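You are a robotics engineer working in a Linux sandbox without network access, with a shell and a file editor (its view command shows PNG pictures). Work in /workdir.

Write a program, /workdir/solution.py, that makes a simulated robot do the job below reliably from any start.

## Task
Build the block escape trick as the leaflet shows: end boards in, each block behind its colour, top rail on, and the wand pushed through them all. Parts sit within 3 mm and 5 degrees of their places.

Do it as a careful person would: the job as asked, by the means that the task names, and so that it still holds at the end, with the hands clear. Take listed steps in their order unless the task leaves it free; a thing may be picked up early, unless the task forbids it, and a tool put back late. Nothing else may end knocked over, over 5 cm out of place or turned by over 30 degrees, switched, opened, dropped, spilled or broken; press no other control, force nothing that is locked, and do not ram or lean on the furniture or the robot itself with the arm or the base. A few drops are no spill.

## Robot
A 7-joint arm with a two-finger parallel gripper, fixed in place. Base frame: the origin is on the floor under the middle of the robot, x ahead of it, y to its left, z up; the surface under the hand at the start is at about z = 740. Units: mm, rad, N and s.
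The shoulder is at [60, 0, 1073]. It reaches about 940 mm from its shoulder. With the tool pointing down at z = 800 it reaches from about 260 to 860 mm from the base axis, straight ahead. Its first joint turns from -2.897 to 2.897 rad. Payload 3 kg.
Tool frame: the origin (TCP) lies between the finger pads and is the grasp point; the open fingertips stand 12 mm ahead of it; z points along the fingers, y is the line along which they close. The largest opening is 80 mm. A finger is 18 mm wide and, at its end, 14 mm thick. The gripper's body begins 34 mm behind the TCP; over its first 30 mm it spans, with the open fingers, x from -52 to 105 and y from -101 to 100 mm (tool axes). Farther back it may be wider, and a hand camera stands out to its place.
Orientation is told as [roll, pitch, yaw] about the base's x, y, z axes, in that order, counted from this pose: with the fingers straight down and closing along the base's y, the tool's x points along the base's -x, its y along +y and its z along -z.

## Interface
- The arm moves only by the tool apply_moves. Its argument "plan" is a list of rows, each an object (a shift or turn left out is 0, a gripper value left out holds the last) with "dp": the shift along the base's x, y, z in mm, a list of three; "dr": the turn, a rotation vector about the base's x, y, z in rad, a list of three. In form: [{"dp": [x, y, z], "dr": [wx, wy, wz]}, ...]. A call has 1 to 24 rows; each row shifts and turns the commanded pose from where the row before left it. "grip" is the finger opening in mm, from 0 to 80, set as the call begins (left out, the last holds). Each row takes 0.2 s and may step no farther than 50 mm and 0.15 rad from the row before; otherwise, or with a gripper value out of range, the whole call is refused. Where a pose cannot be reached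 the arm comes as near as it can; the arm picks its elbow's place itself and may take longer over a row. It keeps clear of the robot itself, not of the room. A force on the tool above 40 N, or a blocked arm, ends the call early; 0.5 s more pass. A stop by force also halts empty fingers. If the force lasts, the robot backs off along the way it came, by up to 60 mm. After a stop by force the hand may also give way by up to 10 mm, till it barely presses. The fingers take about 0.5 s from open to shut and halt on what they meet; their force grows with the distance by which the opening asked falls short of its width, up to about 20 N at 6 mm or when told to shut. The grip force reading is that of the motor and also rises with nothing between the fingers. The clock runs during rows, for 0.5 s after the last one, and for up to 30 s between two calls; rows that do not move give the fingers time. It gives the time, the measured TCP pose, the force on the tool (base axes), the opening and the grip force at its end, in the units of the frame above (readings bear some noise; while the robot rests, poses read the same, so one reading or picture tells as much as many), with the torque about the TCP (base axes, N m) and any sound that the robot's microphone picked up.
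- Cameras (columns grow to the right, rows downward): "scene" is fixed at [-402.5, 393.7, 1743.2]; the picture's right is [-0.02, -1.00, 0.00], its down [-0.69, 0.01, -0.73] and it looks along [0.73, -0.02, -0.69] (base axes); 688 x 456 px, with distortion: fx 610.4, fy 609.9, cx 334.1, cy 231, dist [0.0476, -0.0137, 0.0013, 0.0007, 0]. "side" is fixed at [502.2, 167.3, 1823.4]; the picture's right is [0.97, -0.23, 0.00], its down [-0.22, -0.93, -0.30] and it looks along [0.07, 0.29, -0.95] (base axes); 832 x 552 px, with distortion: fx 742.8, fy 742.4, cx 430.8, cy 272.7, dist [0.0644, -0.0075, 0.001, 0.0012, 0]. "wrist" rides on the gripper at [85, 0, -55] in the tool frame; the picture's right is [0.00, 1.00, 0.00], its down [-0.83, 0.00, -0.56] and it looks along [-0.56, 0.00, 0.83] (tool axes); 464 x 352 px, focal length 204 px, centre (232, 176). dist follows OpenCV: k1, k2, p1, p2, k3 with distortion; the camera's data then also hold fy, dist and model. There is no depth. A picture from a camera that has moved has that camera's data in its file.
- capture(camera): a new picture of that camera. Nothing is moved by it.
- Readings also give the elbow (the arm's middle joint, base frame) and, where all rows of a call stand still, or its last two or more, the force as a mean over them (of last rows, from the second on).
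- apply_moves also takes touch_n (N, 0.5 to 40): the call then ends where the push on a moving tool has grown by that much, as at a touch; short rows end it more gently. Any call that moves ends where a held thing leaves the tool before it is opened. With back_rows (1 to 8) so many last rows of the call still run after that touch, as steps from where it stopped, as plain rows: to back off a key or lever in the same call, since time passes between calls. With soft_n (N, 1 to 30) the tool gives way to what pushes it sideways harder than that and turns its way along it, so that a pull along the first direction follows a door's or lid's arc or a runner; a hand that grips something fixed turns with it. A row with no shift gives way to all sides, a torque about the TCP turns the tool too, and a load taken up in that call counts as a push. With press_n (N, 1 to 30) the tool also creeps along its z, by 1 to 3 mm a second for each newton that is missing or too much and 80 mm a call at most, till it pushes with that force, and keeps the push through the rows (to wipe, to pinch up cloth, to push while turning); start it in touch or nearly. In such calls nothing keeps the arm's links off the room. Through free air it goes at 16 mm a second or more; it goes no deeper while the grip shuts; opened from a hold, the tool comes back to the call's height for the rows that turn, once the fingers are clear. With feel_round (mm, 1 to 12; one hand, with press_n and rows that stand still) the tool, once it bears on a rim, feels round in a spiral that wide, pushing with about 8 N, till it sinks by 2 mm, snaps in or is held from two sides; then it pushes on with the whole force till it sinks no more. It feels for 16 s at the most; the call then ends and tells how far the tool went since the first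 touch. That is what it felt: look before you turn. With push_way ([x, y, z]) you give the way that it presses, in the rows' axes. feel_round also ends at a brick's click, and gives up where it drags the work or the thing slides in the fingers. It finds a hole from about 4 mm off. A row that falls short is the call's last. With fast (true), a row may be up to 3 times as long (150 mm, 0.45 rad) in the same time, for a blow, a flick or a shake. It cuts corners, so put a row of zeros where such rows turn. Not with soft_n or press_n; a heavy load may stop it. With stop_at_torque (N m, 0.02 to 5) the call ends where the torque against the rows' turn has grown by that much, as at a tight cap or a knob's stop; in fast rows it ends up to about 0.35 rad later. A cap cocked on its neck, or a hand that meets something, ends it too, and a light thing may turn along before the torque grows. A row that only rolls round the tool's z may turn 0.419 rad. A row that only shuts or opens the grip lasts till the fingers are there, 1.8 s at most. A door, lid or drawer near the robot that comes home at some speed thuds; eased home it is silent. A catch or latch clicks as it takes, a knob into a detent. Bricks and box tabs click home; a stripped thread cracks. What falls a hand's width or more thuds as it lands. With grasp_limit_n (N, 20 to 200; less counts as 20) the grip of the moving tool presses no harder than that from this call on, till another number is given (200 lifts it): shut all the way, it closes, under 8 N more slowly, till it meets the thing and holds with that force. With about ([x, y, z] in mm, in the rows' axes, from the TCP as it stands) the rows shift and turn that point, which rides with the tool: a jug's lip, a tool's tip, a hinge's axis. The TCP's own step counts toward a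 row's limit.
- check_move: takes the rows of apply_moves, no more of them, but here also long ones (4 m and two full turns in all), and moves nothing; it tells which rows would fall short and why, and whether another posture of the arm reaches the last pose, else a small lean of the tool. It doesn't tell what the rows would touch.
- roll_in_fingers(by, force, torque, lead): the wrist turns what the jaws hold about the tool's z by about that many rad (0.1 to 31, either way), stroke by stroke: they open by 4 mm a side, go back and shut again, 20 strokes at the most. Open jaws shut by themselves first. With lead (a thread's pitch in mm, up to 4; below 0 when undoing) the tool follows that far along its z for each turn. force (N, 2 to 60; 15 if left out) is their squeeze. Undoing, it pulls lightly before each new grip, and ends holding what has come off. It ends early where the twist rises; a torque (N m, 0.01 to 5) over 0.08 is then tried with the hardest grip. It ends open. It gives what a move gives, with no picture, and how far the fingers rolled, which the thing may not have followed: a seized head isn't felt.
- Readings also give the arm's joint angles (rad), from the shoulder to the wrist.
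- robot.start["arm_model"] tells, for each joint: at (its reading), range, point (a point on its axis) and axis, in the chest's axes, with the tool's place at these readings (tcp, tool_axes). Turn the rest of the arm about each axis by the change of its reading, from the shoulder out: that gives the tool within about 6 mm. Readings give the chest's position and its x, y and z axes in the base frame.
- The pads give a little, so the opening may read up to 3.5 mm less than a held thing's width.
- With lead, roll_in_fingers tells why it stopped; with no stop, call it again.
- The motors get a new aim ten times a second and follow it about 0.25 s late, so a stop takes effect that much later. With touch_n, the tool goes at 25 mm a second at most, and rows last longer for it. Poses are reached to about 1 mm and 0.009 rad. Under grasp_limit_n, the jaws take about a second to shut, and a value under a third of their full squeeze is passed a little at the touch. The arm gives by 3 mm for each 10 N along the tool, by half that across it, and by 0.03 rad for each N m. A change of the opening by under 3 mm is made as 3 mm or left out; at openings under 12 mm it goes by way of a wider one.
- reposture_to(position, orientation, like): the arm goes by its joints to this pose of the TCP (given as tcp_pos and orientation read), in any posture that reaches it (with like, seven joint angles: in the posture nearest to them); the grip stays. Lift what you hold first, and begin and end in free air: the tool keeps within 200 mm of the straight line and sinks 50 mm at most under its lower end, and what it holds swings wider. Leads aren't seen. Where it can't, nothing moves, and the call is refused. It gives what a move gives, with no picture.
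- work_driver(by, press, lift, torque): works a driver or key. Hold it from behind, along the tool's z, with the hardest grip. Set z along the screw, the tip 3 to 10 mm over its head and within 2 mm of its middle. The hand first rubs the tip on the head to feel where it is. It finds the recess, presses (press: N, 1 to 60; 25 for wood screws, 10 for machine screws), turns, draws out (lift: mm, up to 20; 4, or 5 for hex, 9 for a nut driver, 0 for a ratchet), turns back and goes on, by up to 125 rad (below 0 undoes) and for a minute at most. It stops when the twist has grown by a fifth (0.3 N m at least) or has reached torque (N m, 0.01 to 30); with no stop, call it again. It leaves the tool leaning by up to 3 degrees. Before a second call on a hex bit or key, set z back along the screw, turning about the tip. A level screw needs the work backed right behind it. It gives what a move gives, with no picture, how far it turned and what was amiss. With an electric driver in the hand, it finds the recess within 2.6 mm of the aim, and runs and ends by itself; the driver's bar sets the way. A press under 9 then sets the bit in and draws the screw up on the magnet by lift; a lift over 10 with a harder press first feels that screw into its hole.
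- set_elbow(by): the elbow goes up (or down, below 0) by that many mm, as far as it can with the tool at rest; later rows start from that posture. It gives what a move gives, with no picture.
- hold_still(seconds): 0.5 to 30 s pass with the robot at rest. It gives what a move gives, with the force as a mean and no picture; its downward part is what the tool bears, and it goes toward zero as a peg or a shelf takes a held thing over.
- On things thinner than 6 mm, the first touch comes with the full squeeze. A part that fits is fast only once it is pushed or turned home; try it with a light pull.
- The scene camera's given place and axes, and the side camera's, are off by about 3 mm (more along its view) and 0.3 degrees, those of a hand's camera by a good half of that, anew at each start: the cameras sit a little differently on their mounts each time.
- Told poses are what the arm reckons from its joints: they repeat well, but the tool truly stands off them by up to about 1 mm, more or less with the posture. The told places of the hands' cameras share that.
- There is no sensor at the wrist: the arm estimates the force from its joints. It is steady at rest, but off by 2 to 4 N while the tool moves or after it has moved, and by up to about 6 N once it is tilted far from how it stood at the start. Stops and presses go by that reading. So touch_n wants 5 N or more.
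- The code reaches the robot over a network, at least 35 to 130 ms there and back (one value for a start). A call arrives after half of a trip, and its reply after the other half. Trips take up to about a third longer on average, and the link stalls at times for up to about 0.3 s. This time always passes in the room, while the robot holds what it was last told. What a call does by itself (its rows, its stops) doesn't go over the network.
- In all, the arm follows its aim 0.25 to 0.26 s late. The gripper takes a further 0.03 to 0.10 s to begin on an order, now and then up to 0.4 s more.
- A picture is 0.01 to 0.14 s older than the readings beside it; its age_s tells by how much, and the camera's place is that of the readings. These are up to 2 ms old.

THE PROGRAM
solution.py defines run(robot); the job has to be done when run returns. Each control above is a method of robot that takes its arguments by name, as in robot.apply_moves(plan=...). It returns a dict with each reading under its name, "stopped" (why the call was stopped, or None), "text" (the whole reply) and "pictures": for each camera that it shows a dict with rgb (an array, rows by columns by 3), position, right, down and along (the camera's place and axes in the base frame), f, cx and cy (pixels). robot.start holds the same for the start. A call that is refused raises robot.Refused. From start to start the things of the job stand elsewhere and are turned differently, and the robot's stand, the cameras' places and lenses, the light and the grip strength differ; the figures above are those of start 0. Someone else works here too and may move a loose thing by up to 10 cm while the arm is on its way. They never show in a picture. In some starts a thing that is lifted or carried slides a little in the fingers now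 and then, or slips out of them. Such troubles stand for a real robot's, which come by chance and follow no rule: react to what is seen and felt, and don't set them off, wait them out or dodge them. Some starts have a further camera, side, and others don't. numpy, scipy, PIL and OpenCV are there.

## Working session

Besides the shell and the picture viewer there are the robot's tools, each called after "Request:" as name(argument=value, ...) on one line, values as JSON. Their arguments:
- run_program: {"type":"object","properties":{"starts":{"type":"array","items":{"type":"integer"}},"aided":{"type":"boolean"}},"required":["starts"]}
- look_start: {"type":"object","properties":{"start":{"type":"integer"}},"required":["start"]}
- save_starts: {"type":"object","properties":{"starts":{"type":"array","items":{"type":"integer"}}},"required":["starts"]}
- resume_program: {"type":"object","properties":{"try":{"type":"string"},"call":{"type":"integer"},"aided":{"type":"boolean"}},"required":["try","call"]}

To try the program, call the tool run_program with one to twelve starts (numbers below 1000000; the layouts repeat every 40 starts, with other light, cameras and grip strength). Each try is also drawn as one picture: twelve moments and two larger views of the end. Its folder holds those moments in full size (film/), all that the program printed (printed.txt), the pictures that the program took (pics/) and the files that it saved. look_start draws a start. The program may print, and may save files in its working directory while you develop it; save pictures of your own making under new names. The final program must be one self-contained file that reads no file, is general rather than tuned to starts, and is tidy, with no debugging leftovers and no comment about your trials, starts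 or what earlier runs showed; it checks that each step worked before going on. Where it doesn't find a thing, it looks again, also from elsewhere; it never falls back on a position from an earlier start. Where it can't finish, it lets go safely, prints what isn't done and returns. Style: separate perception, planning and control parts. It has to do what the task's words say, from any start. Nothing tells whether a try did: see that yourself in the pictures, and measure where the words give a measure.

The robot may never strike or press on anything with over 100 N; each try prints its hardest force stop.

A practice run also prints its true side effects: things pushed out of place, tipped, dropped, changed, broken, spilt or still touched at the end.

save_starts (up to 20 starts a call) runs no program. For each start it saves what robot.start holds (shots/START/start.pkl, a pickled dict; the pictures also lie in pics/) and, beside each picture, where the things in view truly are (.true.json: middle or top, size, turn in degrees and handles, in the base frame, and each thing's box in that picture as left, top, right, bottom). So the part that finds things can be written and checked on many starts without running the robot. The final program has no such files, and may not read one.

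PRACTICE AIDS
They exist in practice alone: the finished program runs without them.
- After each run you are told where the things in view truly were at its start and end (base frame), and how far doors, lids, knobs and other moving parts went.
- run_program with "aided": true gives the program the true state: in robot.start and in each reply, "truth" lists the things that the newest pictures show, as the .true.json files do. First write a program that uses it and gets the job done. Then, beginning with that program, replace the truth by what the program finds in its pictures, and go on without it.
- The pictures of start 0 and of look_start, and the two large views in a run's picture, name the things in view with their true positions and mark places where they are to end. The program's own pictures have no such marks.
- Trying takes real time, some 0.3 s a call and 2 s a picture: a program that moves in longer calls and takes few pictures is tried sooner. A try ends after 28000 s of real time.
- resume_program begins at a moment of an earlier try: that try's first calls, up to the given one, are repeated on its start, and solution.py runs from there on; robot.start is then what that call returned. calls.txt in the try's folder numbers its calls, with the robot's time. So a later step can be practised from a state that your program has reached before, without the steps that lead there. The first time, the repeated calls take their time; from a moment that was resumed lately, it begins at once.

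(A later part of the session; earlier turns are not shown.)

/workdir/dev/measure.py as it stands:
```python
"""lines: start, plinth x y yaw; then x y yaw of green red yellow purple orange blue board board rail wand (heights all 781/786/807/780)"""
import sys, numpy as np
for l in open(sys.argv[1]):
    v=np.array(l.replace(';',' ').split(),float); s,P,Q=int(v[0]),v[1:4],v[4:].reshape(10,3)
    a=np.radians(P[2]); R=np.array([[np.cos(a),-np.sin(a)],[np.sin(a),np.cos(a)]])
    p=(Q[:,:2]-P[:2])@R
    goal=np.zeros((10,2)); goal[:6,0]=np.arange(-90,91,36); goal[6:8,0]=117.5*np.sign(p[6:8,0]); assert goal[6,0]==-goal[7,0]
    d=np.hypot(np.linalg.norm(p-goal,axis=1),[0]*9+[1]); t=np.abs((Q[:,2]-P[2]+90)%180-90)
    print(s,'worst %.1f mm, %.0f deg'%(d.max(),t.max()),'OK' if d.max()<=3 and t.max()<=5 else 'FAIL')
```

View /workdir/runs/054_start1195/film.png

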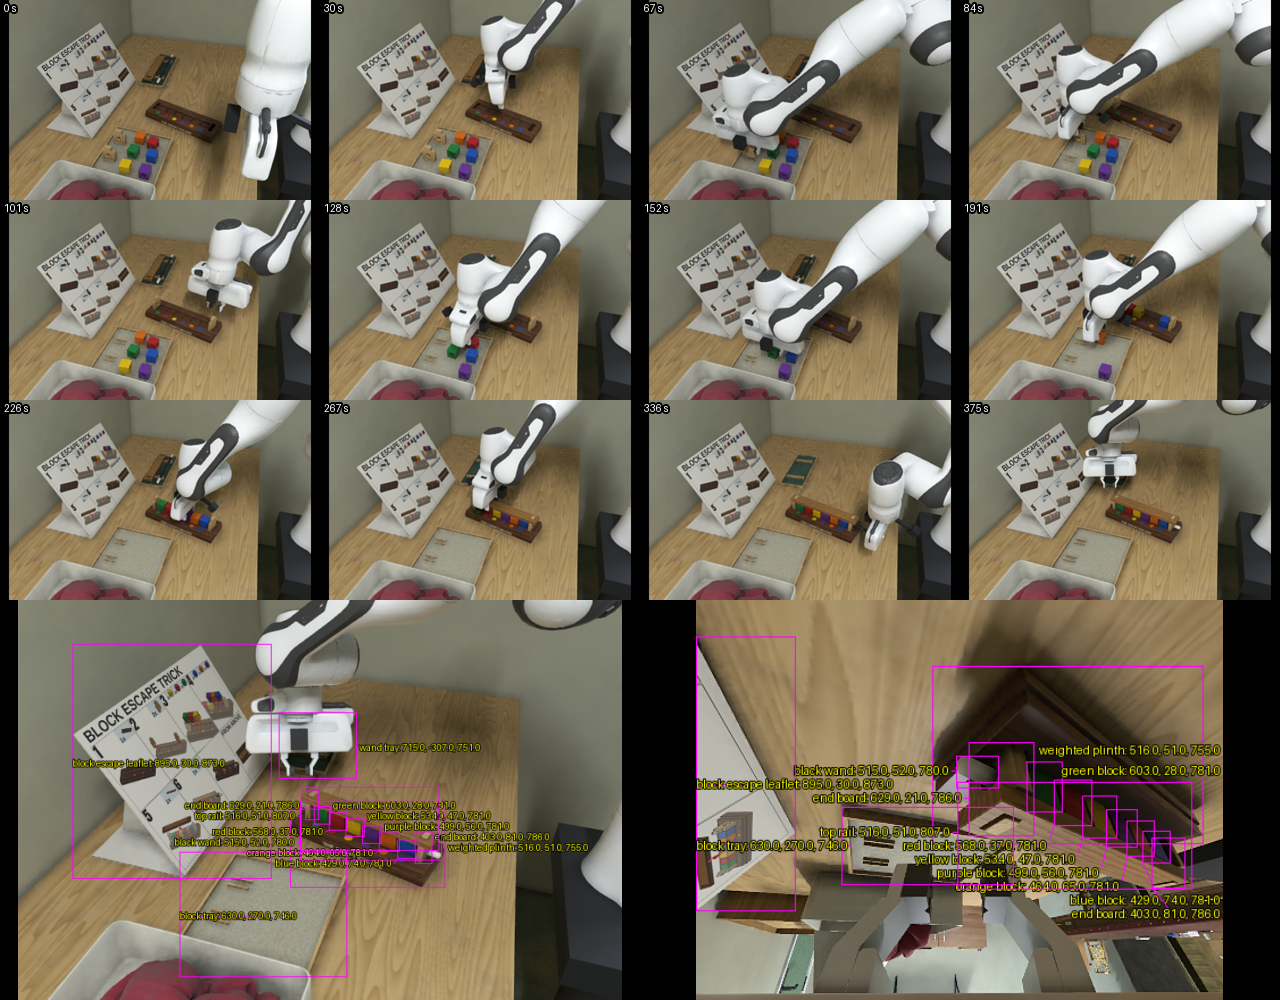

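Request:
run_program(starts=[1166,1167,1168,1169,1170,1171,1172,1173,1174,1175])

```text
start 1166: the program ran to its end; ended at 362 s after 208 calls; force stops 0; side effects: none; picture: runs/055_start1166/film.png
truly, at the start (base frame, mm): weighted plinth middle [482.0, 355.0, 755.0], turned 153.0 degrees; green block middle [261.0, 710.0, 762.0], turned -41.0 degrees; red block middle [278.0, 619.0, 762.0], turned -30.0 degrees; yellow block middle [208.0, 748.0, 762.0], turned -120.0 degrees; purple block middle [171.0, 696.0, 762.0], turned -36.0 degrees; orange block middle [301.0, 668.0, 762.0], turned -28.0 degrees; blue block middle [224.0, 658.0, 762.0], turned 54.0 degrees; end board middle [268.0, 788.0, 774.0], turned -36.0 degrees; end board middle [333.0, 741.0, 774.0], turned -36.0 degrees; top rail middle [713.0, 406.0, 762.0], turned -44.0 degrees; black wand middle [678.0, 370.0, 762.0], turned -44.0 degrees
truly, at the end (base frame, mm): weighted plinth middle [482.0, 355.0, 755.0], turned 153.0 degrees; green block middle [562.0, 314.0, 781.0], turned -27.0 degrees; red block middle [531.0, 330.0, 781.0], turned -28.0 degrees; yellow block middle [499.0, 347.0, 781.0], turned 153.0 degrees; purple block middle [467.0, 363.0, 781.0], turned -27.0 degrees; orange block middle [435.0, 380.0, 781.0], turned -27.0 degrees; blue block middle [403.0, 396.0, 781.0], turned -27.0 degrees; end board middle [378.0, 409.0, 786.0], turned -27.0 degrees; end board middle [587.0, 301.0, 786.0], turned -27.0 degrees; top rail middle [483.0, 355.0, 807.0], turned -27.0 degrees; black wand middle [482.0, 355.0, 780.0], turned 153.0 degrees; wand tray middle [698.0, 390.0, 751.0], turned -44.0 degrees; block escape leaflet middle [611.0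, 725.0, 873.0], turned -45.0 degrees

start 1167: the program ran to its end; ended at 352 s after 204 calls; force stops 0; side effects: none; picture: runs/055_start1167/film.png
truly, at the start (base frame, mm): weighted plinth middle [564.0, -174.0, 755.0], turned 82.0 degrees; green block middle [648.0, 218.0, 762.0], turned -95.0 degrees; red block middle [584.0, 152.0, 762.0], turned -84.0 degrees; yellow block middle [648.0, 284.0, 762.0], turned -174.0 degrees; purple block middle [584.0, 284.0, 762.0], turned -90.0 degrees; orange block middle [648.0, 152.0, 762.0], turned 0.0 degrees; blue block middle [566.0, 226.0, 762.0], turned 176.0 degrees; end board middle [715.0, 257.0, 774.0], turned -90.0 degrees; end board middle [715.0, 177.0, 774.0], turned -90.0 degrees; top rail middle [742.0, -340.0, 762.0], turned -90.0 degrees; black wand middle [692.0, -340.0, 762.0], turned -90.0 degrees; block tray middle [650.0, 218.0, 746.0], turned -90.0 degrees
truly, at the end (base frame, mm): weighted plinth middle [564.0, -174.0, 755.0], turned 82.0 degrees; green block middle [552.0, -262.0, 781.0], turned -98.0 degrees; red block middle [557.0, -227.0, 781.0], turned -98.0 degrees; yellow block middle [562.0, -191.0, 781.0], turned 82.0 degrees; purple block middle [567.0, -155.0, 781.0], turned -98.0 degrees; orange block middle [572.0, -120.0, 781.0], turned -98.0 degrees; blue block middle [577.0, -84.0, 781.0], turned 82.0 degrees; end board middle [581.0, -57.0, 786.0], turned -98.0 degrees; end board middle [548.0, -289.0, 786.0], turned -98.0 degrees; top rail middle [564.0, -172.0, 807.0], turned -98.0 degrees; black wand middle [565.0, -173.0, 780.0], turned 82.0 degrees; block tray middle [650.0, 218.0, 746.0], turned -90.0 degrees; block escape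 leaflet middle [896.0, 26.0, 873.0], turned -89.0 degrees; wand tray middle [720.0, -340.0, 751.0], turned -90.0 degrees

start 1168: the program ran to its end; ended at 362 s after 213 calls; force stops 0; side effects: none; picture: runs/055_start1168/film.png
truly, at the start (base frame, mm): weighted plinth middle [603.0, -118.0, 755.0], turned -164.0 degrees; green block middle [604.0, 166.0, 762.0], turned -99.0 degrees; red block middle [536.0, 105.0, 762.0], turned -88.0 degrees; yellow block middle [609.0, 232.0, 762.0], turned -178.0 degrees; purple block middle [545.0, 236.0, 762.0], turned -94.0 degrees; orange block middle [599.0, 100.0, 762.0], turned -4.0 degrees; blue block middle [555.0, 190.0, 762.0], turned 178.0 degrees; end board middle [674.0, 201.0, 774.0], turned -94.0 degrees; end board middle [668.0, 121.0, 774.0], turned -94.0 degrees; top rail middle [742.0, -390.0, 762.0], turned -90.0 degrees; black wand middle [692.0, -390.0, 762.0], turned -90.0 degrees; block tray middle [606.0, 166.0, 746.0], turned -94.0 degrees; red t-shirt middle [644.0, 427.0, 790.0], its own corners (two of the hem, then the upper outer ends) [[601.0, 328.0, 746.0], [619.0, 360.0, 745.0], [684.0, 330.0, 774.0], [669.0, 330.0, 748.0]], the middle of its top edge [666.0, 485.0, 823.0], 12% lying open
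truly, at the end (base frame, mm): weighted plinth middle [603.0, -118.0, 755.0], turned -164.0 degrees; green block middle [690.0, -94.0, 781.0], turned -165.0 degrees; red block middle [655.0, -104.0, 781.0], turned -165.0 degrees; yellow block middle [620.0, -114.0, 781.0], turned -165.0 degrees; purple block middle [586.0, -123.0, 781.0], turned -164.0 degrees; orange block middle [552.0, -133.0, 781.0], turned 16.0 degrees; blue block middle [517.0, -143.0, 781.0], turned -165.0 degrees; end board middle [490.0, -150.0, 786.0], turned -164.0 degrees; end board middle [716.0, -86.0, 786.0], turned -164.0 degrees; top rail middle [603.0, -119.0, 807.0], turned 16.0 degrees; black wand middle [604.0, -118.0, 780.0], turned 16.0 degrees; block escape leaflet middle [895.0, -70.0, 873.0], turned -90.0 degrees; block tray middle [606.0, 166.0, 746.0], turned -94.0 degrees; wand tray middle [720.0, -390.0, 751.0], turned -90.0 degrees

start 1169: the program ran to its end; ended at 358 s after 215 calls; force stops 0; side effects: none; picture: runs/055_start1169/film.png
truly, at the start (base frame, mm): weighted plinth middle [444.0, 411.0, 755.0], turned -47.0 degrees; green block middle [219.0, 727.0, 762.0], turned -45.0 degrees; red block middle [228.0, 635.0, 762.0], turned -34.0 degrees; yellow block middle [169.0, 769.0, 762.0], turned -124.0 degrees; purple block middle [127.0, 720.0, 762.0], turned -40.0 degrees; orange block middle [266.0, 666.0, 762.0], turned 44.0 degrees; blue block middle [178.0, 678.0, 762.0], turned 50.0 degrees; end board middle [232.0, 804.0, 774.0], turned -40.0 degrees; end board middle [293.0, 752.0, 774.0], turned -40.0 degrees; top rail middle [699.0, 427.0, 762.0], turned -44.0 degrees; black wand middle [664.0, 391.0, 762.0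], turned -44.0 degrees; wand tray middle [684.0, 411.0, 751.0], turned -44.0 degrees
truly, at the end (base frame, mm): weighted plinth middle [444.0, 411.0, 755.0], turned -47.0 degrees; green block middle [382.0, 477.0, 781.0], turned -47.0 degrees; red block middle [407.0, 450.0, 781.0], turned -46.0 degrees; yellow block middle [432.0, 424.0, 781.0], turned 133.0 degrees; purple block middle [456.0, 398.0, 781.0], turned -47.0 degrees; orange block middle [481.0, 372.0, 781.0], turned -47.0 degrees; blue block middle [506.0, 346.0, 781.0], turned -47.0 degrees; end board middle [525.0, 326.0, 786.0], turned -47.0 degrees; end board middle [363.0, 496.0, 786.0], turned -46.0 degrees; top rail middle [444.0, 412.0, 807.0], turned -46.0 degrees; black wand middle [444.0, 411.0, 780.0], turned -47.0 degrees; block tray middle [220.0, 728.0, 746.0], turned -40.0 degrees; block escape leaflet middle [589.0, 751.0, 873.0], turned -45.0 degrees; wand tray middle [684.0, 412.0, 751.0], turned -44.0 degrees

start 1170: the program ran to its end; ended at 341 s after 199 calls; force stops 0; side effects: none; picture: runs/055_start1170/film.png
truly, at the start (base frame, mm): weighted plinth middle [490.0, 527.0, 755.0], turned -160.0 degrees; green block middle [329.0, 698.0, 762.0], turned -52.0 degrees; red block middle [327.0, 606.0, 762.0], turned -41.0 degrees; yellow block middle [283.0, 746.0, 762.0], turned -131.0 degrees; purple block middle [237.0, 703.0, 762.0], turned -47.0 degrees; orange block middle [374.0, 650.0, 762.0], turned 43.0 degrees; blue block middle [282.0, 654.0, 762.0], turned 43.0 degrees; end board middle [350.0, 773.0, 774.0], turned -47.0 degrees; end board middle [405.0, 715.0, 774.0], turned -47.0 degrees; top rail middle [787.0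, 397.0, 762.0], turned -47.0 degrees; black wand middle [751.0, 363.0, 762.0], turned -47.0 degrees
truly, at the end (base frame, mm): weighted plinth middle [490.0, 527.0, 755.0], turned -160.0 degrees; green block middle [575.0, 559.0, 781.0], turned -160.0 degrees; red block middle [541.0, 546.0, 781.0], turned 20.0 degrees; yellow block middle [507.0, 534.0, 781.0], turned -160.0 degrees; purple block middle [473.0, 522.0, 781.0], turned -160.0 degrees; orange block middle [439.0, 509.0, 781.0], turned 20.0 degrees; blue block middle [405.0, 497.0, 781.0], turned 20.0 degrees; end board middle [601.0, 568.0, 786.0], turned 20.0 degrees; end board middle [380.0, 487.0, 786.0], turned 20.0 degrees; top rail middle [491.0, 529.0, 807.0], turned 20.0 degrees; black wand middle [490.0, 527.0, 780.0], turned 20.0 degrees; block escape leaflet middle [693.0, 715.0, 873.0], turned -45.0 degrees; wand tray middle [771.0, 382.0, 751.0], turned -47.0 degrees; block tray middle [330.0, 700.0, 746.0], turned -47.0 degrees

start 1171: the program ran to its end; ended at 368 s after 221 calls; force stops 0; side effects: none; picture: runs/055_start1171/film.png
truly, at the start (base frame, mm): weighted plinth middle [501.0, 457.0, 755.0], turned -39.0 degrees; green block middle [266.0, 758.0, 762.0], turned -31.0 degrees; red block middle [297.0, 671.0, 762.0], turned -20.0 degrees; yellow block middle [207.0, 787.0, 762.0], turned -110.0 degrees; purple block middle [180.0, 746.0, 762.0], turned 162.0 degrees; orange block middle [315.0, 743.0, 762.0], turned -113.0 degrees; blue block middle [238.0, 700.0, 762.0], turned 64.0 degrees; end board middle [260.0, 836.0, 774.0], turned -26.0 degrees; end board middle [332.0, 800.0, 774.0], turned -26.0 degrees; top rail middle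 [717.0, 468.0, 762.0], turned -45.0 degrees; black wand middle [682.0, 432.0, 762.0], turned -45.0 degrees; block tray middle [267.0, 760.0, 746.0], turned -26.0 degrees
truly, at the end (base frame, mm): weighted plinth middle [501.0, 457.0, 755.0], turned -39.0 degrees; green block middle [431.0, 515.0, 781.0], turned -39.0 degrees; red block middle [459.0, 492.0, 781.0], turned -39.0 degrees; yellow block middle [487.0, 469.0, 781.0], turned 141.0 degrees; purple block middle [515.0, 447.0, 781.0], turned 141.0 degrees; orange block middle [544.0, 424.0, 781.0], turned 141.0 degrees; blue block middle [572.0, 401.0, 781.0], turned -39.0 degrees; end board middle [593.0, 384.0, 786.0], turned 141.0 degrees; end board middle [410.0, 532.0, 786.0], turned 141.0 degrees; top rail middle [501.0, 458.0, 807.0], turned -39.0 degrees; black wand middle [502.0, 458.0, 780.0], turned -39.0 degrees; block tray middle [267.0, 760.0, 746.0], turned -26.0 degrees; block escape leaflet middle [606.0, 803.0, 873.0], turned -46.0 degrees; wand tray middle [701.0, 452.0, 751.0], turned -45.0 degrees

start 1172: the program ran to its end; ended at 374 s after 209 calls; force stops 0; side effects: none; picture: runs/055_start1172/film.png
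truly, at the start (base frame, mm): weighted plinth middle [619.0, 261.0, 755.0], turned -46.0 degrees; green block middle [359.0, 578.0, 762.0], turned -41.0 degrees; red block middle [374.0, 488.0, 762.0], turned -30.0 degrees; yellow block middle [305.0, 617.0, 762.0], turned -120.0 degrees; purple block middle [267.0, 566.0, 762.0], turned -36.0 degrees; orange block middle [412.0, 539.0, 762.0], turned 54.0 degrees; blue block middle [321.0, 527.0, 762.0], turned 54.0 degrees; end board middle [366.0, 656.0, 774.0], turned -36.0 degrees; end board middle [430.0, 609.0, 774.0], turned -36.0 degrees; top rail middle [824.0, 288.0, 762.0], turned -42.0 degrees; black wand middle [790.0, 251.0, 762.0], turned -42.0 degrees; block tray middle [360.0, 580.0, 746.0], turned -36.0 degrees
truly, at the end (base frame, mm): weighted plinth middle [619.0, 261.0, 755.0], turned -46.0 degrees; green block middle [557.0, 327.0, 781.0], turned -46.0 degrees; red block middle [582.0, 301.0, 781.0], turned -46.0 degrees; yellow block middle [607.0, 274.0, 781.0], turned 134.0 degrees; purple block middle [631.0, 249.0, 781.0], turned -46.0 degrees; orange block middle [657.0, 222.0, 781.0], turned -46.0 degrees; blue block middle [681.0, 197.0, 781.0], turned -46.0 degrees; end board middle [700.0, 177.0, 786.0], turned -46.0 degrees; end board middle [538.0, 346.0, 786.0], turned -46.0 degrees; top rail middle [619.0, 262.0, 807.0], turned -46.0 degrees; black wand middle [619.0, 262.0, 780.0], turned 134.0 degrees; block tray middle [360.0, 580.0, 746.0], turned -36.0 degrees; block escape leaflet middle [718.0, 619.0, 873.0], turned -45.0 degrees; wand tray middle [809.0, 272.0, 751.0], turned -42.0 degrees

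start 1173: the program ran to its end; ended at 365 s after 204 calls; force stops 0; side effects: none; picture: runs/055_start1173/film.png
truly, at the start (base frame, mm): weighted plinth middle [388.0, 417.0, 755.0], turned -169.0 degrees; green block middle [274.0, 683.0, 762.0], turned -141.0 degrees; red block middle [294.0, 572.0, 762.0], turned -52.0 degrees; yellow block middle [231.0, 717.0, 762.0], turned -128.0 degrees; purple block middle [187.0, 671.0, 762.0], turned -44.0 degrees; orange block middle [326.0, 625.0, 762.0], turned 46.0 degrees; blue block middle [234.0, 625.0, 762.0], turned 46.0 degrees; end board middle [297.0, 747.0, 774.0], turned -44.0 degrees; end board middle [354.0, 691.0, 774.0], turned -44.0 degrees; top rail middle [757.0, 358.0, 762.0], turned -43.0 degrees; black wand middle [722.0, 321.0, 762.0], turned -43.0 degrees; block tray middle [280.0, 672.0, 746.0], turned -44.0 degrees
truly, at the end (base frame, mm): weighted plinth middle [388.0, 417.0, 755.0], turned -169.0 degrees; green block middle [477.0, 435.0, 781.0], turned -169.0 degrees; red block middle [441.0, 428.0, 781.0], turned 11.0 degrees; yellow block middle [406.0, 421.0, 781.0], turned -169.0 degrees; purple block middle [370.0, 414.0, 781.0], turned 11.0 degrees; orange block middle [335.0, 407.0, 781.0], turned 11.0 degrees; blue block middle [300.0, 400.0, 781.0], turned 11.0 degrees; end board middle [503.0, 440.0, 786.0], turned 11.0 degrees; end board middle [272.0, 394.0, 786.0], turned 11.0 degrees; top rail middle [388.0, 417.0, 807.0], turned 11.0 degrees; black wand middle [388.0, 417.0, 780.0], turned 11.0 degrees; wand tray middle [742.0, 342.0, 751.0], turned -43.0 degrees; block escape leaflet middle [655.0, 680.0, 873.0], turned -45.0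 degrees; block tray middle [280.0, 672.0, 746.0], turned -44.0 degrees

start 1174: the program ran to its end; ended at 357 s after 219 calls; force stops 0; side effects: none; picture: runs/055_start1174/film.png
truly, at the start (base frame, mm): weighted plinth middle [564.0, -81.0, 755.0], turned 5.0 degrees; green block middle [628.0, 173.0, 762.0], turned -99.0 degrees; red block middle [560.0, 111.0, 762.0], turned -88.0 degrees; yellow block middle [632.0, 239.0, 762.0], turned -178.0 degrees; purple block middle [568.0, 243.0, 762.0], turned -94.0 degrees; orange block middle [624.0, 107.0, 762.0], turned -4.0 degrees; blue block middle [564.0, 177.0, 762.0], turned -4.0 degrees; end board middle [697.0, 209.0, 774.0], turned -94.0 degrees; end board middle [692.0, 129.0, 774.0], turned -94.0 degrees; top rail middle [742.0, -390.0, 762.0], turned -90.0 degrees; black wand middle [692.0, -390.0, 762.0], turned -90.0 degrees; block tray middle [630.0, 173.0, 746.0], turned -94.0 degrees
truly, at the end (base frame, mm): weighted plinth middle [564.0, -81.0, 755.0], turned 5.0 degrees; green block middle [475.0, -89.0, 781.0], turned -175.0 degrees; red block middle [511.0, -86.0, 781.0], turned -175.0 degrees; yellow block middle [546.0, -83.0, 781.0], turned -175.0 degrees; purple block middle [582.0, -80.0, 781.0], turned -175.0 degrees; orange block middle [617.0, -77.0, 781.0], turned 5.0 degrees; blue block middle [654.0, -73.0, 781.0], turned 6.0 degrees; end board middle [681.0, -70.0, 786.0], turned -175.0 degrees; end board middle [447.0, -91.0, 786.0], turned -175.0 degrees; top rail middle [564.0, -81.0, 807.0], turned 5.0 degrees; black wand middle [564.0, -81.0, 780.0], turned 5.0 degrees; block escape leaflet middle [897.0, -96.0, 873.0], turned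 -90.0 degrees; block tray middle [630.0, 173.0, 746.0], turned -93.0 degrees; wand tray middle [720.0, -390.0, 751.0], turned -90.0 degrees

start 1175: the program ran to its end; ended at 441 s after 261 calls; force stops 0; side effects: none; picture: runs/055_start1175/film.png
truly, at the start (base frame, mm): weighted plinth middle [477.0, 423.0, 755.0], turned 157.0 degrees; green block middle [327.0, 691.0, 762.0], turned -44.0 degrees; red block middle [339.0, 600.0, 762.0], turned -33.0 degrees; yellow block middle [276.0, 733.0, 762.0], turned -123.0 degrees; purple block middle [236.0, 683.0, 762.0], turned -39.0 degrees; orange block middle [364.0, 652.0, 762.0], turned 106.0 degrees; blue block middle [287.0, 641.0, 762.0], turned 51.0 degrees; end board middle [338.0, 769.0, 774.0], turned -39.0 degrees; end board middle [401.0, 719.0, 774.0], turned -39.0 degrees; top rail middle [799.0, 390.0, 762.0], turned -47.0 degrees; black wand middle [763.0, 355.0, 762.0], turned -47.0 degrees; block tray middle [329.0, 693.0, 746.0], turned -39.0 degrees
truly, at the end (base frame, mm): weighted plinth middle [477.0, 422.0, 755.0], turned 157.0 degrees; green block middle [559.0, 387.0, 781.0], turned -23.0 degrees; red block middle [527.0, 401.0, 781.0], turned -24.0 degrees; yellow block middle [494.0, 415.0, 781.0], turned 157.0 degrees; purple block middle [461.0, 430.0, 781.0], turned -23.0 degrees; orange block middle [427.0, 444.0, 781.0], turned 156.0 degrees; blue block middle [395.0, 458.0, 781.0], turned -23.0 degrees; end board middle [585.0, 376.0, 786.0], turned -23.0 degrees; end board middle [369.0, 469.0, 786.0], turned -23.0 degrees; top rail middle [477.0, 423.0, 807.0], turned -23.0 degrees; black wand middle [477.0, 422.0, 780.0], turned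 -23.0 degrees; block tray middle [329.0, 693.0, 746.0], turned -39.0 degrees; block escape leaflet middle [682.0, 725.0, 873.0], turned -45.0 degrees
```

```bash
cd /workdir && cat > dev/end055.txt <<'E'
1166 482 355 153; 562 314 -27; 531 330 -28; 499 347 153; 467 363 -27; 435 380 -27; 403 396 -27; 378 409 -27; 587 301 -27; 483 355 -27; 482 355 153
1167 564 -174 82; 552 -262 -98; 557 -227 -98; 562 -191 82; 567 -155 -98; 572 -120 -98; 577 -84 82; 581 -57 -98; 548 -289 -98; 564 -172 -98; 565 -173 82
1168 603 -118 -164; 690 -94 -165; 655 -104 -165; 620 -114 -165; 586 -123 -164; 552 -133 16; 517 -143 -165; 490 -150 -164; 716 -86 -164; 603 -119 16; 604 -118 16
1169 444 411 -47; 382 477 -47; 407 450 -46; 432 424 133; 456 398 -47; 481 372 -47; 506 346 -47; 525 326 -47; 363 496 -46; 444 412 -46; 444 411 -47
1170 490 527 -160; 575 559 -160; 541 546 20; 507 534 -160; 473 522 -160; 439 509 20; 405 497 20; 601 568 20; 380 487 20; 491 529 20; 490 527 20
1171 501 457 -39; 431 515 -39; 459 492 -39; 487 469 141; 515 447 141; 544 424 141; 572 401 -39; 593 384 141; 410 532 141; 501 458 -39; 502 458 -39
1172 619 261 -46; 557 327 -46; 582 301 -46; 607 274 134; 631 249 -46; 657 222 -46; 681 197 -46; 700 177 -46; 538 346 -46; 619 262 -46; 619 262 134
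1173 388 417 -169; 477 435 -169; 441 428 11; 406 421 -169; 370 414 11; 335 407 11; 300 400 11; 503 440 11; 272 394 11; 388 417 11; 388 417 11
1174 564 -81 5; 475 -89 -175; 511 -86 -175; 546 -83 -175; 582 -80 -175; 617 -77 5; 654 -73 6; 681 -70 -175; 447 -91 -175; 564 -81 5; 564 -81 5
1175 477 422 157; 559 387 -23; 527 401 -24; 494 415 157; 461 430 -23; 427 444 156; 395 458 -23; 585 376 -23; 369 469 -23; 477 423 -23; 477 422 -23
E
python3 dev/measure.py dev/end055.txt; for d in runs/055_*; do echo "$d: $(cat $d/printed.txt | head -3)"; done
```

```text
1166 worst 1.2 mm, 1 deg OK
1167 worst 2.0 mm, 0 deg OK
1168 worst 1.4 mm, 1 deg OK
1169 worst 1.3 mm, 1 deg OK
1170 worst 2.2 mm, 0 deg OK
1171 worst 1.7 mm, 0 deg OK
1172 worst 1.4 mm, 0 deg OK
1173 worst 1.1 mm, 0 deg OK
1174 worst 1.1 mm, 1 deg OK
1175 worst 1.2 mm, 1 deg OK
runs/055_start1166: 
runs/055_start1167: 
runs/055_start1168: 
runs/055_start1169: 
runs/055_start1170: 
runs/055_start1171: 
runs/055_start1172: 
runs/055_start1173: 
runs/055_start1174: 
runs/055_start1175: 
```

View /workdir/runs/055_start1175/film.png

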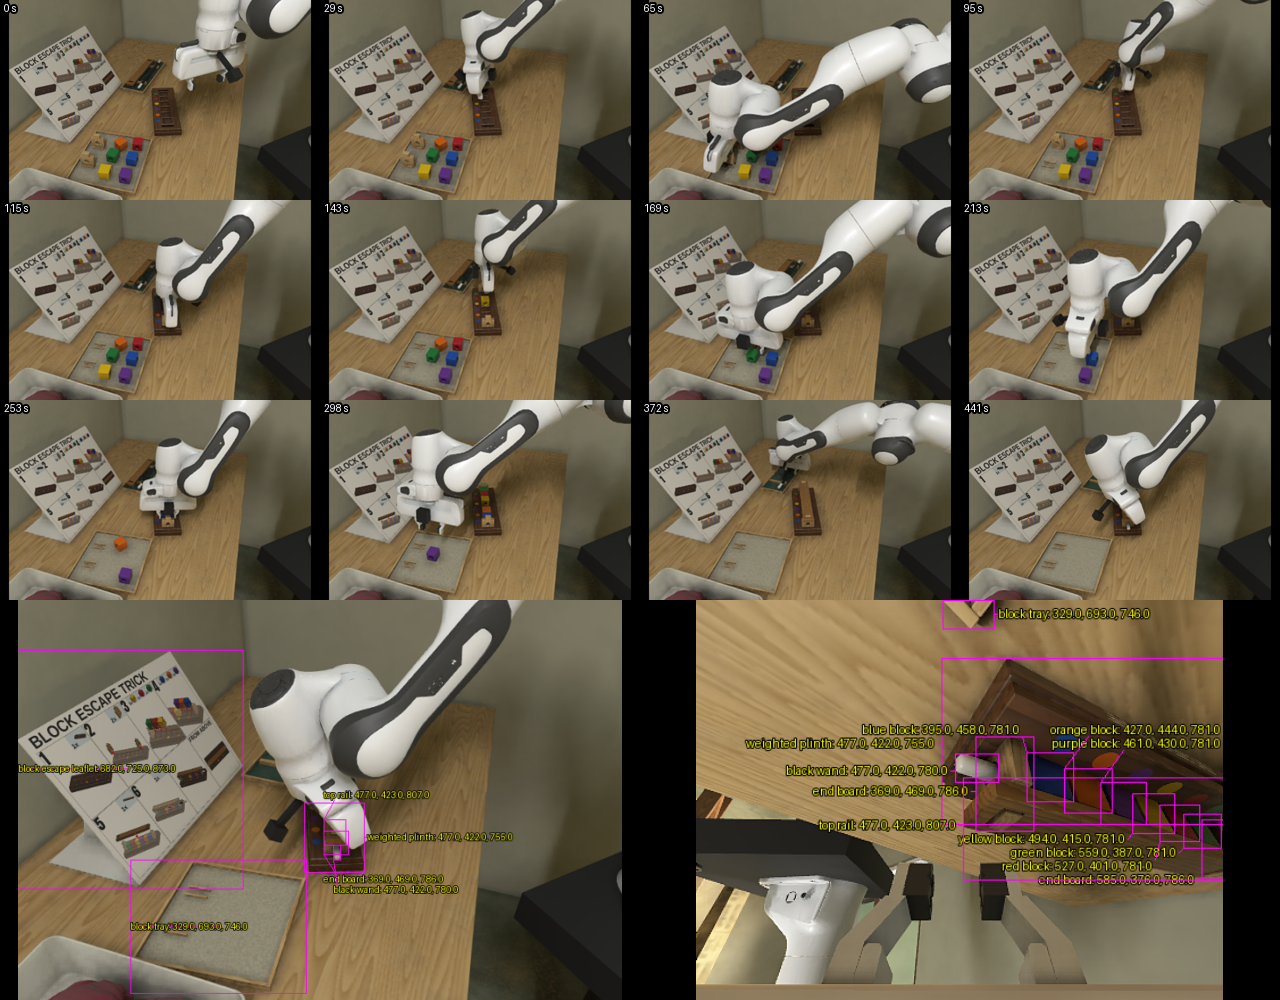

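```bash
cd /workdir && sed -n 1,400p src/40_control.py
```

```text
# ======================================================================================
# Control
# ======================================================================================

TOUCH, FIRM = 7.0, 5.0  # N: a touch of the tool, and the least squeeze that counts as a hold
GENTLY = 2.5
WAND_SLACK = 1.4
NUDGES = 1.5 * np.array([(0, 0), (0, 0), (1, 0), (-1, 0), (0, 1), (0, -1), (1, 1), (-1, -1), (1, -1), (-1, 1)])


class Setback(Exception):
    """A step went wrong in a way that a new look and a new try may mend."""


class Trouble(Exception):
    """The job cannot be finished."""


class Arm:
    """The robot's controls, in terms of poses."""

    def __init__(self, robot):
        self.robot = robot
        self.read(robot.start)
        self.aim = self.pose

    def read(self, reply):
        self.position, self.orientation = reply['tcp_pos'], reply['orientation']
        self.pose = tool_pose(self.position, *self.orientation[::-1])
        self.gap, self.squeeze, self.joints = reply['finger_gap'], reply['grip_force'], reply['joint angles']

    def call(self, control, **arguments):
        """Runs a control that moves, and tells whether it ran to its end."""
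        try:
            reply = control(**arguments)
        except self.robot.Refused as refusal:
            raise Setback(f'a move was refused ({refusal})') from refusal
        self.read(reply)
        done = not reply['stopped'] and 'out of reach' not in reply['text']
        if not done:
            self.aim = self.pose
        return done

    def follow(self, poses, step=48.0, **options):
        """Goes through the poses in straight lines, in the robot's whole tenths of a mm; tells whether it got there."""
        rows = []
        for pose in poses:
            move, spin = difference(self.aim, pose)
            count = int(max(np.linalg.norm(move) / step, np.linalg.norm(spin) / 0.145)) + 1
            marks = np.linspace(self.aim[:3, 3], pose[:3, 3], count + 1).round(1)
            rows += [{'dp': dp.tolist(), 'dr': (spin / count).tolist()} for dp in np.diff(marks, axis=0).round(1)]
            self.aim = pose
        return all(self.call(self.robot.apply_moves, plan=rows[k:k + 24], **options) for k in range(0, len(rows), 24))

    def feel(self, pose, step=5.0):
        """Goes slowly towards a pose, and stops at a touch."""
        return self.follow([pose], step=step, touch_n=TOUCH)

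    def press(self, poses, **options):
        """Goes through the poses while it presses lightly downward."""
        self.follow(poses, step=4.0, press_n=5, push_way=[0, 0, -1], **options)
        self.aim = self.pose

    def rebase(self):
        """In free air the tool stands at its aim; if not, a press has shifted the aim that the robot keeps."""
        distance, angle = apart(self.aim, self.pose)
        if distance > 1.8 or angle > 1.2 * DEG:
            self.aim = self.pose

    def settle(self, goal, back, lever):
        """Takes out the error across the way back, also that of a point as far from the tool as the lever."""
        for _ in range(3):
            move, spin = difference(self.pose, goal)
            move -= back * (move @ back)
            if np.linalg.norm(move) + lever * np.linalg.norm(spin) < 0.8:
                break
            aim = displaced(self.aim, 0.6 * move, 0.6 * spin)
            self.follow([moved(aim, 4 * back), aim])

    def grip(self, gap):
        """Sets the opening; a stop halts the fingers, so the order is then given again."""
        for _ in range(3):
            if self.follow([self.aim] * 3, grip=float(gap)):
                break

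    def holds(self, width):
        return -5.0 < self.gap - width < 3.0

    def is_wound_up(self):
        return abs(self.joints[2]) > 1.2

    def reposture(self, angles):
        self.call(self.robot.set_elbow, by=400)
        self.call(self.robot.reposture_to, position=self.position, orientation=self.orientation, like=angles.tolist())
        self.aim = self.pose

    def picture(self):
        return self.robot.capture(camera='wrist')['pictures']['wrist']


class Builder:
    """Does the job, step by step, and checks each step."""

    def __init__(self, robot):
        start = robot.start
        self.arm, self.scene, self.load = Arm(robot), Scene(), None
        chest = frame(*start['chest axes'], start['chest position'])
        self.planner = Planner(self.scene, Reach(start['arm_model'], chest, self.arm.pose))
        self.heading = heading_of(start['pictures']['scene'])
        self.plinth_in_doubt = False

    # ---------------------------------------------------------------- moving and looking

    def move(self, poses, **options):
        """Goes through poses in free air; where the arm is stopped, it goes a few steps back the way it came."""
        way = [self.arm.aim, *poses]
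        if not self.arm.follow(poses, **options):
            if not self.has_slipped():
                self.planner.failed.append(poses[-1])
                reached = np.argmin([apart(pose, self.arm.pose)[0] for pose in way])
                self.arm.follow(way[:reached][::-1][:4], step=25.0)
            raise Setback('the arm was stopped on its way')
        self.arm.rebase()

    def travel(self, goal, gap=None):
        path = self.planner.path(self.arm.aim, goal, max(gap or 0, self.arm.gap), self.load)
        if path is None:
            self.planner.failed.append(goal)
            raise Setback('there is no clear way')
        self.move([*path, goal], **({'grip': float(gap)} if gap else {}))

    def look(self, held=Boxes()):
        if self.load:
            self.load.thing.pose = self.load.pose(self.arm.pose)
        return View(self.arm.picture(), self.arm.pose, self.arm.gap, self.scene.mount, self.scene.cast, held)

    def look_at(self, target, distance, yaws, slant=32 * DEG):
        """Views of a target, with the camera facing about these ways."""
        views = []
        for yaw in yaws:
            pose = self.planner.viewpoint(target, distance, yaw, slant, self.load)
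            if pose is not None:
                self.travel(pose)
                views.append(self.look(self.load.solids() if self.load else Boxes()))
        return views

    def has_slipped(self):
        """Whether the load is gone; one that the fingers have caught again at another width is taken to have sunk."""
        arm, load = self.arm, self.load
        if load is None or arm.holds(load.grasp['width']):
            return False
        arm.grip(0)
        if arm.gap < 6:
            return True
        load.catch(arm.pose, arm.gap)
        return False

    def persist(self, action, *arguments, tries=4):
        """Runs an action till it goes through without a setback."""
        for _ in range(tries):
            try:
                return action(*arguments)
            except Setback as setback:
                reason = setback
                with contextlib.suppress(Setback):
                    self.recover()
        raise Trouble(reason)

    def recover(self):
        """Lifts the hand clear. After a slip the fingers open first, for the load may be caught behind the pads."""
        arm = self.arm
        if self.has_slipped():
            load, self.load = self.load, None
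            load.thing.lose(load.pose(arm.pose)[:3, 3])
            arm.grip(load.grasp['width'] + RELEASE)
        elif self.load and self.load.thing.seat:
            self.let_go(self.load.thing.pose)
        if arm.aim[2, 3] < CRUISE - 30:
            arm.feel(moved(arm.aim, (CRUISE - 30 - arm.aim[2, 3]) * Z))
        if arm.is_wound_up():
            self.unwind()

    def unwind(self):
        """Takes the plain posture again in free air, for the arm picks its own and may run a joint to its end."""
        self.travel(free_air(self.arm.aim))
        (angles,), _ = self.planner.reach.postures(self.arm.aim[None])
        self.arm.reposture(angles)

    # ---------------------------------------------------------------- finding the things

    def survey(self):
        """Looks over the table from above, and finds the large things."""
        scene = self.scene
        self.move([moved(self.arm.aim, max(SURVEY_CLEAR - self.arm.aim[2, 3], 0) * Z)])
        views = []
        for sweep in survey_sweeps(self.heading):
            for pose in sweep:
                self.travel(pose)
                views.append(self.look())
            scene.take_overview(views)
            if all([thing.pose is not None or scene.locate(thing, views) for thing in scene.furniture]):
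                break
        if scene.plinth.pose is None:
            raise Trouble('the plinth was not found')

    def calibrate(self):
        """Looks at the plinth from all sides, to learn its place and how the camera sits on the hand."""
        scene = self.scene
        centre = scene.plinth.pose[:3, 3]
        views = self.look_at(centre, 170, outward(centre) + np.array([2, 1, 0, -1]) * QUARTER)
        if not (views and scene.calibrate(views) and scene.read_dots(views)):
            self.hunt(scene.plinth)
            raise Setback('the plinth is not where it was seen')
        for thing in scene.furniture[1:]:
            if thing.pose is not None:
                scene.adopt(thing, [thing.pose], scene.overview + views)

    def find_parts(self):
        scene = self.scene
        for tray, parts in ((scene.wand_tray, scene.parts[-2:]), (scene.block_tray, scene.parts[:-2])):
            centre = (scene.plinth if tray.pose is None else tray).pose[:3, 3]
            sides = outward(centre) + np.array([-45, 45]) * DEG
            views = (tray is scene.block_tray and self.look_at(centre, 230, sides)) or scene.overview
            for part in parts:
                part.lose(centre)
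                scene.locate(part, views, centre, 60 if tray is scene.wand_tray else 140)
        if scene.basket.pose is not None:
            scene.locate(scene.basket, scene.overview + views, scene.basket.pose[:3, 3], 100)
        self.find_lost_parts()

    def find_lost_parts(self):
        if self.plinth_in_doubt:
            self.hunt(self.scene.plinth)
            self.plinth_in_doubt = False
        for part in self.scene.parts:
            if part.pose is None:
                self.hunt(part)

    def hunt(self, thing):
        """Looks for a thing round where it was last known to be, then farther and farther off."""
        scene = self.scene
        last = thing.whereabouts if thing.pose is None else thing.pose[:2, 3]
        tiles = workplace(190)
        tiles = sorted(tiles[scene.outside(tiles) < 150], key=lambda tile: np.linalg.norm(tile - last))
        twist = np.clip(polar(self.arm.aim)[3] / DEG - 40, -90, 20)
        for turned, centre in [(0, last), (90, last)] + [(45, tile) for tile in tiles[:14]]:
            sides = outward(centre) + (np.array([0, 80]) + twist + turned) * DEG
            views = self.look_at(np.append(centre, TABLE + 15), 180 + thing.shape.radius, sides)
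            if not views:
                continue
            if thing is not scene.plinth and not turned and not scene.track_plinth(views):
                self.hunt(scene.plinth)
            scene.refresh([scene.block_tray, scene.wand_tray] + scene.loose(thing, self.load and self.load.thing),
                          views)
            if scene.locate(thing, views, centre, leaning=True):
                if thing is scene.plinth or self.is_borne_out(thing, sides.mean()):
                    return
                thing.lose(last)
        raise Trouble(f'the {thing.name} was not found')

    def is_borne_out(self, part, yaw):
        """Whether a part that was found is in its place, or else also shows there in a closer look from that side."""
        part.seat = self.scene.seat_of(part, part.pose)
        views = [] if part.seat else self.look_at(part.pose[:3, 3], 110 + part.shape.radius, [yaw])
        return not views or self.scene.track(part, views)

    def sight_load(self, view):
        if self.has_slipped():
            raise Setback(f'the {self.load.thing.name} slipped out')
        if self.scene.track_held(self.load.thing, view, doubted=self.load.misses > 0):
            self.load.grasp['pose'] = inverse(self.load.thing.pose) @ view.tool

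    def check(self, parts, views):
        """Notes which of the parts the views show in their places."""
        scene = self.scene
        for part in parts:
            if scene.track(part, views):
                part.seat = scene.seat_of(part, part.pose)
            else:
                part.lose(part.pose[:3, 3])

    def inspect(self, parts):
        """Checks the parts from both sides of the plinth; with the wand in, from beyond its ends."""
        plinth, views = self.scene.plinth, []
        out, skew = (WAND_END, 35 * DEG) if self.scene.wand.seat else (0, 0)
        sides = [(way, yaw_of(plinth.pose) + way * QUARTER + skew) for way in (-1, 1)]
        for way, yaw in sorted(sides, key=lambda side: abs(wrap(side[1] - yaw_of(self.arm.aim @ TOOL_DOWN)))):
            views += self.look_at(carry(plinth.pose, (way * out, 0, BLOCK_Z)), 190 - out / 3, [yaw], slant=45 * DEG)
        if not views:
            raise Setback('there is no place from which to look at the plinth')
        if not self.scene.track_plinth(views):
            self.hunt(plinth)
        self.check(parts, views)

    # ---------------------------------------------------------------- taking hold

    def approach(self, thing, plan):
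        """Brings the open hand in front of a grasp that was planned on a look from there; returns that plan."""
        scene = self.scene
        for looks in range(5):
            chosen = plan(thing, self.arm.aim)
            if chosen is None:
                return None
            standoff = thing.pose @ chosen[0]['pose'] @ shift(z=-STANDOFF)
            distance, angle = apart(standoff, self.arm.aim)
            if looks and distance < 20 and angle < 12 * DEG:
                return chosen
            self.travel(standoff, chosen[1])
            view = self.look()
            if thing.seat:
                scene.track_plinth([view])
            if not scene.track(thing, [view]):
                thing.lose(thing.pose[:3, 3])
                raise Setback(f'the {thing.name} is not where it was')
            scene.refresh(scene.loose(thing), [view])
        raise Setback(f'the {thing.name} could not be made out well')

    def seize(self, thing, grasp, gap):
        tool = thing.pose @ grasp['pose']
        standoff = tool @ shift(z=-STANDOFF)
        self.move([standoff, tool @ shift(z=-30)], step=25.0, grip=float(gap))
        self.arm.feel(tool)
        if apart(self.arm.pose, tool)[0] < 3.0:
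            self.arm.grip(0)
            if self.arm.holds(grasp['width']) and self.arm.squeeze > FIRM:
                self.load = Load(thing, grasp)
                self.load.allow_for(inverse(tool) @ self.arm.pose)
                return
            self.arm.grip(gap)
        self.planner.failed.append(tool)
        self.arm.follow([standoff], step=15.0)
        raise Setback(f'the {thing.name} could not be gripped')

    def fetch(self, thing, direct):
        """Takes up a part; tells whether there was a grasp for it."""
        chosen = self.approach(thing, lambda part, hand: self.planner.grasp(part, hand, direct))
        if chosen:
            self.seize(thing, *chosen)
            thing.views = []
            raised = moved(self.arm.aim, LIFT * Z)
            self.move([moved(self.arm.aim, 15 * Z)], step=8.0)
            self.move([raised], step=15.0)
        return bool(chosen)

    # ---------------------------------------------------------------- setting down

    def present(self, places):
        """Brings the load in front of one of the places; returns it, and the tool's pose for letting go there."""
        thing, plinth_sought = self.load.thing, False
        for looks in range(6):
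            thing.pose = self.load.pose(self.arm.pose)
            chosen = self.planner.place(self.load, places)
            if chosen is None:
                return None
            place, goal = chosen
            hover = moved(goal, place.back * place.hover)
            distance, angle = apart(hover, self.arm.aim)
            if looks and distance < 15 and angle < 10 * DEG:
                return chosen
            self.travel(hover)
            view = self.look()
            self.sight_load(view)
            if place.anchor and not self.scene.track_plinth([view]) and not plinth_sought:
                self.hunt(self.scene.plinth)
                plinth_sought = True
        raise Setback(f'the {thing.name} does not keep still in the fingers')

    def lower(self, place, short):
        """Lowers the load till it rests; where it bears on a rim, presses it home or feels round for the opening."""
        arm = self.arm

        def push():
            arm.feel(moved(arm.aim, -place.back * (short() + 2.5)), step=GENTLY)

        push()
        for remedy in (push, lambda: arm.press([arm.aim] * 6), lambda: arm.press([arm.aim] * 2, feel_round=2)):
            if place.anchor and place.leeway * 0.7 < short() < place.entry + 4 and not self.has_slipped():
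                remedy()

    def thread(self, way):
        """Slides the wand in, unless the plinth goes along; it gives way too lightly to be felt, so that is watched."""
        arm, before, end = self.arm, self.look(self.load.solids()), moved(self.arm.aim, way)
        if arm.feel(moved(arm.aim, 35 * unit(way)), step=GENTLY):
            if not self.scene.is_shoved(before, self.look(self.load.solids())):
                arm.feel(end, step=GENTLY)

    def insert(self, place, goal):
        """Guides the load into its place, and makes sure that it went all the way."""
        arm, back, thing = self.arm, place.back, self.load.thing
        across = np.cross(back, place.pose[:3, 1]), place.pose[:3, 1]
        goal = moved(goal, np.dot(NUDGES[place.misses % len(NUDGES)], across))
        hover, mouth = moved(goal, back * place.hover), moved(goal, back * (place.entry + 3))

        def short():
            return (arm.pose - goal)[:3, 3] @ back

        self.move([hover])
        if arm.feel(mouth):
            if place.anchor:
                arm.settle(mouth, back, thing.shape.radius * 0.7)
```

```bash
cd /workdir && grep -n "CRUISE\|SURVEY_CLEAR\|WAND_END\|STANDOFF =" src/*.py | head -20; grep -n "def free_air" -A8 src/*.py; grep -n "def viewpoint" -A22 src/30_planning.py; grep -n "def path" -A45 src/30_planning.py; ls runs/055_start1175/pics | tail -3
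```

```text
src/15_shapes.py:134:WAND_END, WAND_RADIUS, WAND_BAND = 147.0, 6.0, 112.0
src/15_shapes.py:186:    edges = [line(r * (a + b) - X * (WAND_END - r), r * (a + b) + X * (WAND_END - r), 6, a, b, radius=r, crease=0.0)
src/15_shapes.py:191:        edges += [band, ring(way * X * WAND_END, way * X, r, 32, rounding=3.7)]
src/15_shapes.py:198:    shape = Shape(Boxes.rod(-WAND_END, WAND_END, r), edges, colours, step=7, least=0.22, leans=LONG_LEANS)
src/25_scene.py:300:            axis = carry(inverse(self.in_holes(0)) @ pose, np.outer(np.linspace(-WAND_END, WAND_END, 50), X))
src/30_planning.py:9:CRUISE, SURVEY_CLEAR = TABLE + 125, TABLE + 335
src/30_planning.py:64:    return from_polar([(550, azimuth, SURVEY_CLEAR + 25, twist, 0, 0)])[0]
src/30_planning.py:178:    ends = [carry(inverse(pose), -np.sign(pose[0, 0]) * WAND_END * X) for pose in grasps['pose']]
src/30_planning.py:247:    scene.wand.places = [Place(plinth, shift(way * out, 0, BLOCK_Z), hover=SLOT_X + 28 + WAND_END - out,
src/30_planning.py:248:                               entry=SLOT_X + 6 + WAND_END - out, leeway=30, back=way * X, cost=out / 40 - 0.5 * way)
src/30_planning.py:478:        fine &= (tools[:, 2, 3] > CRUISE - 25) & (self.scene.outside(tools[:, :2, 3]) < 50)
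src/30_planning.py:484:        routes = [[a, b]] if apart(start, goal)[0] < 60 or min(a[2], b[2]) > CRUISE else []
src/30_planning.py:487:            top = max(a[2], b[2], CRUISE + rise) + max(rise, 0) / 2
src/30_planning.py:504:                low = np.maximum(CRUISE - poses[:, 2, 3], 0) / 30
src/40_control.py:178:        if arm.aim[2, 3] < CRUISE - 30:
src/40_control.py:179:            arm.feel(moved(arm.aim, (CRUISE - 30 - arm.aim[2, 3]) * Z))
src/40_control.py:194:        self.move([moved(self.arm.aim, max(SURVEY_CLEAR - self.arm.aim[2, 3], 0) * Z)])
src/40_control.py:285:        out, skew = (WAND_END, 35 * DEG) if self.scene.wand.seat else (0, 0)
src/30_planning.py:61:def free_air(tool):
src/30_planning.py-62-    """A pose high over the table, on the same side and with the same twist, where the upper arm can stand upright."""
src/30_planning.py-63-    _, azimuth, _, twist, _, _ = polar(tool)
src/30_planning.py-64-    return from_polar([(550, azimuth, SURVEY_CLEAR + 25, twist, 0, 0)])[0]
src/30_planning.py-65-
src/30_planning.py-66-
src/30_planning.py-67-class Reach:
src/30_planning.py-68-    """The arm's kinematics, with its elbow up."""
src/30_planning.py-69-
464:    def viewpoint(self, target, distance, yaw, slant, load):
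465-        """A pose from which the camera sees the target well, about from that distance, side and slant."""
466-        options = np.array(list(itertools.product(np.arange(-170, 181, 10) * DEG, (-22, -10, 0, 12, 25),
467-                                                  (1, 1.3, 1.7, 2.3))))
468-        towards = unit(np.array([-np.sin(25 * DEG), 0.5 if load else 0.0, np.cos(25 * DEG)]))
469-        tools = np.array([tool_pose(target, yaw + side, pitch * DEG)
470-                          @ shift(*(-CAMERA_MOUNT[:3, 3] - towards * distance * scale))
471-                          for side, pitch, scale in options])
472-        cost = np.abs(options[:, 0]) + 2 * np.abs((25 - options[:, 1]) * DEG - slant) + 2 * options[:, 2]
473-        cost += 2 * self.failures(tools)
474-        obstacles = self.obstacles(load and load.thing)
475-        tall = self.scene.solids(*self.scene.parts, self.scene.plinth, self.scene.block_tray, self.scene.wand_tray)
476-        cost += 3 * tall.hide((tools @ CAMERA_MOUNT)[:, :3, 3], np.asarray(target, float))
477-        fine = (body(MAX_GAP, load).clearance(tools, obstacles) > 20) & (self.reach.margin(tools) > 0.08)
478-        fine &= (tools[:, 2, 3] > CRUISE - 25) & (self.scene.outside(tools[:, :2, 3]) < 50)
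479-        return tools[fine][cost[fine].argmin()] if fine.any() else None
480-
481-    def path(self, start, goal, gap, load):
482-        """Poses that lead from one to another, over and round the things between, or None."""
483-        a, b = polar(start), polar(goal)
484-        routes = [[a, b]] if apart(start, goal)[0] < 60 or min(a[2], b[2]) > CRUISE else []
485-        for rise, radii, steep in itertools.product((-30, 0, 40, 90, 160), ((0, 999), (400, 640), (400, 500)),
486-                                                    (0, 35, 70)):
481:    def path(self, start, goal, gap, load):
482-        """Poses that lead from one to another, over and round the things between, or None."""
483-        a, b = polar(start), polar(goal)
484-        routes = [[a, b]] if apart(start, goal)[0] < 60 or min(a[2], b[2]) > CRUISE else []
485-        for rise, radii, steep in itertools.product((-30, 0, 40, 90, 160), ((0, 999), (400, 640), (400, 500)),
486-                                                    (0, 35, 70)):
487-            top = max(a[2], b[2], CRUISE + rise) + max(rise, 0) / 2
488-            out, back = ([end, [*end[:2], min(end[2] + steep, top), *end[3:]],
489-                          [np.clip(end[0], *radii), end[1], top, *end[3:]]]
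490-                         for end in (a, b))
491-            routes.append(out + back[::-1])
492-        obstacles, hand = self.obstacles(load and load.thing), body(gap, load)
493-        least = min(6, hand.clearance([start, goal], obstacles).min() - 1)
494-        rated = []
495-        for route in routes:
496-            rows = [a]
497-            for p, q in zip(np.array(route), np.array(route[1:])):
498-                run = np.linalg.norm((q - p)[:3] * (1, max(p[0], q[0]), 1))
499-                spin = np.linalg.norm([(q - p)[1] + (q - p)[3], *(q - p)[4:]])
500-                rows += list(np.linspace(p, q, int(np.ceil(max(run / 36, spin / 0.13))) + 1)[1:])
501-            poses = from_polar(rows + [b] * (len(rows) == 1))
502-            room = hand.clearance(poses, obstacles, 28.0)
503-            if room.min() > least:
504-                low = np.maximum(CRUISE - poses[:, 2, 3], 0) / 30
505-                rated.append((len(poses) + low.sum() + 6 * (((28 - room) / 14) ** 2).sum(), poses))
506-        for _, poses in sorted(rated, key=lambda r: r[0]):
507-            if len(poses) < 3 or self.reach.margin(poses[1:-1]).min() > -0.02:
508-                return poses[1:]
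509-        return None
294_wrist.png
297_wrist.json
297_wrist.png
```

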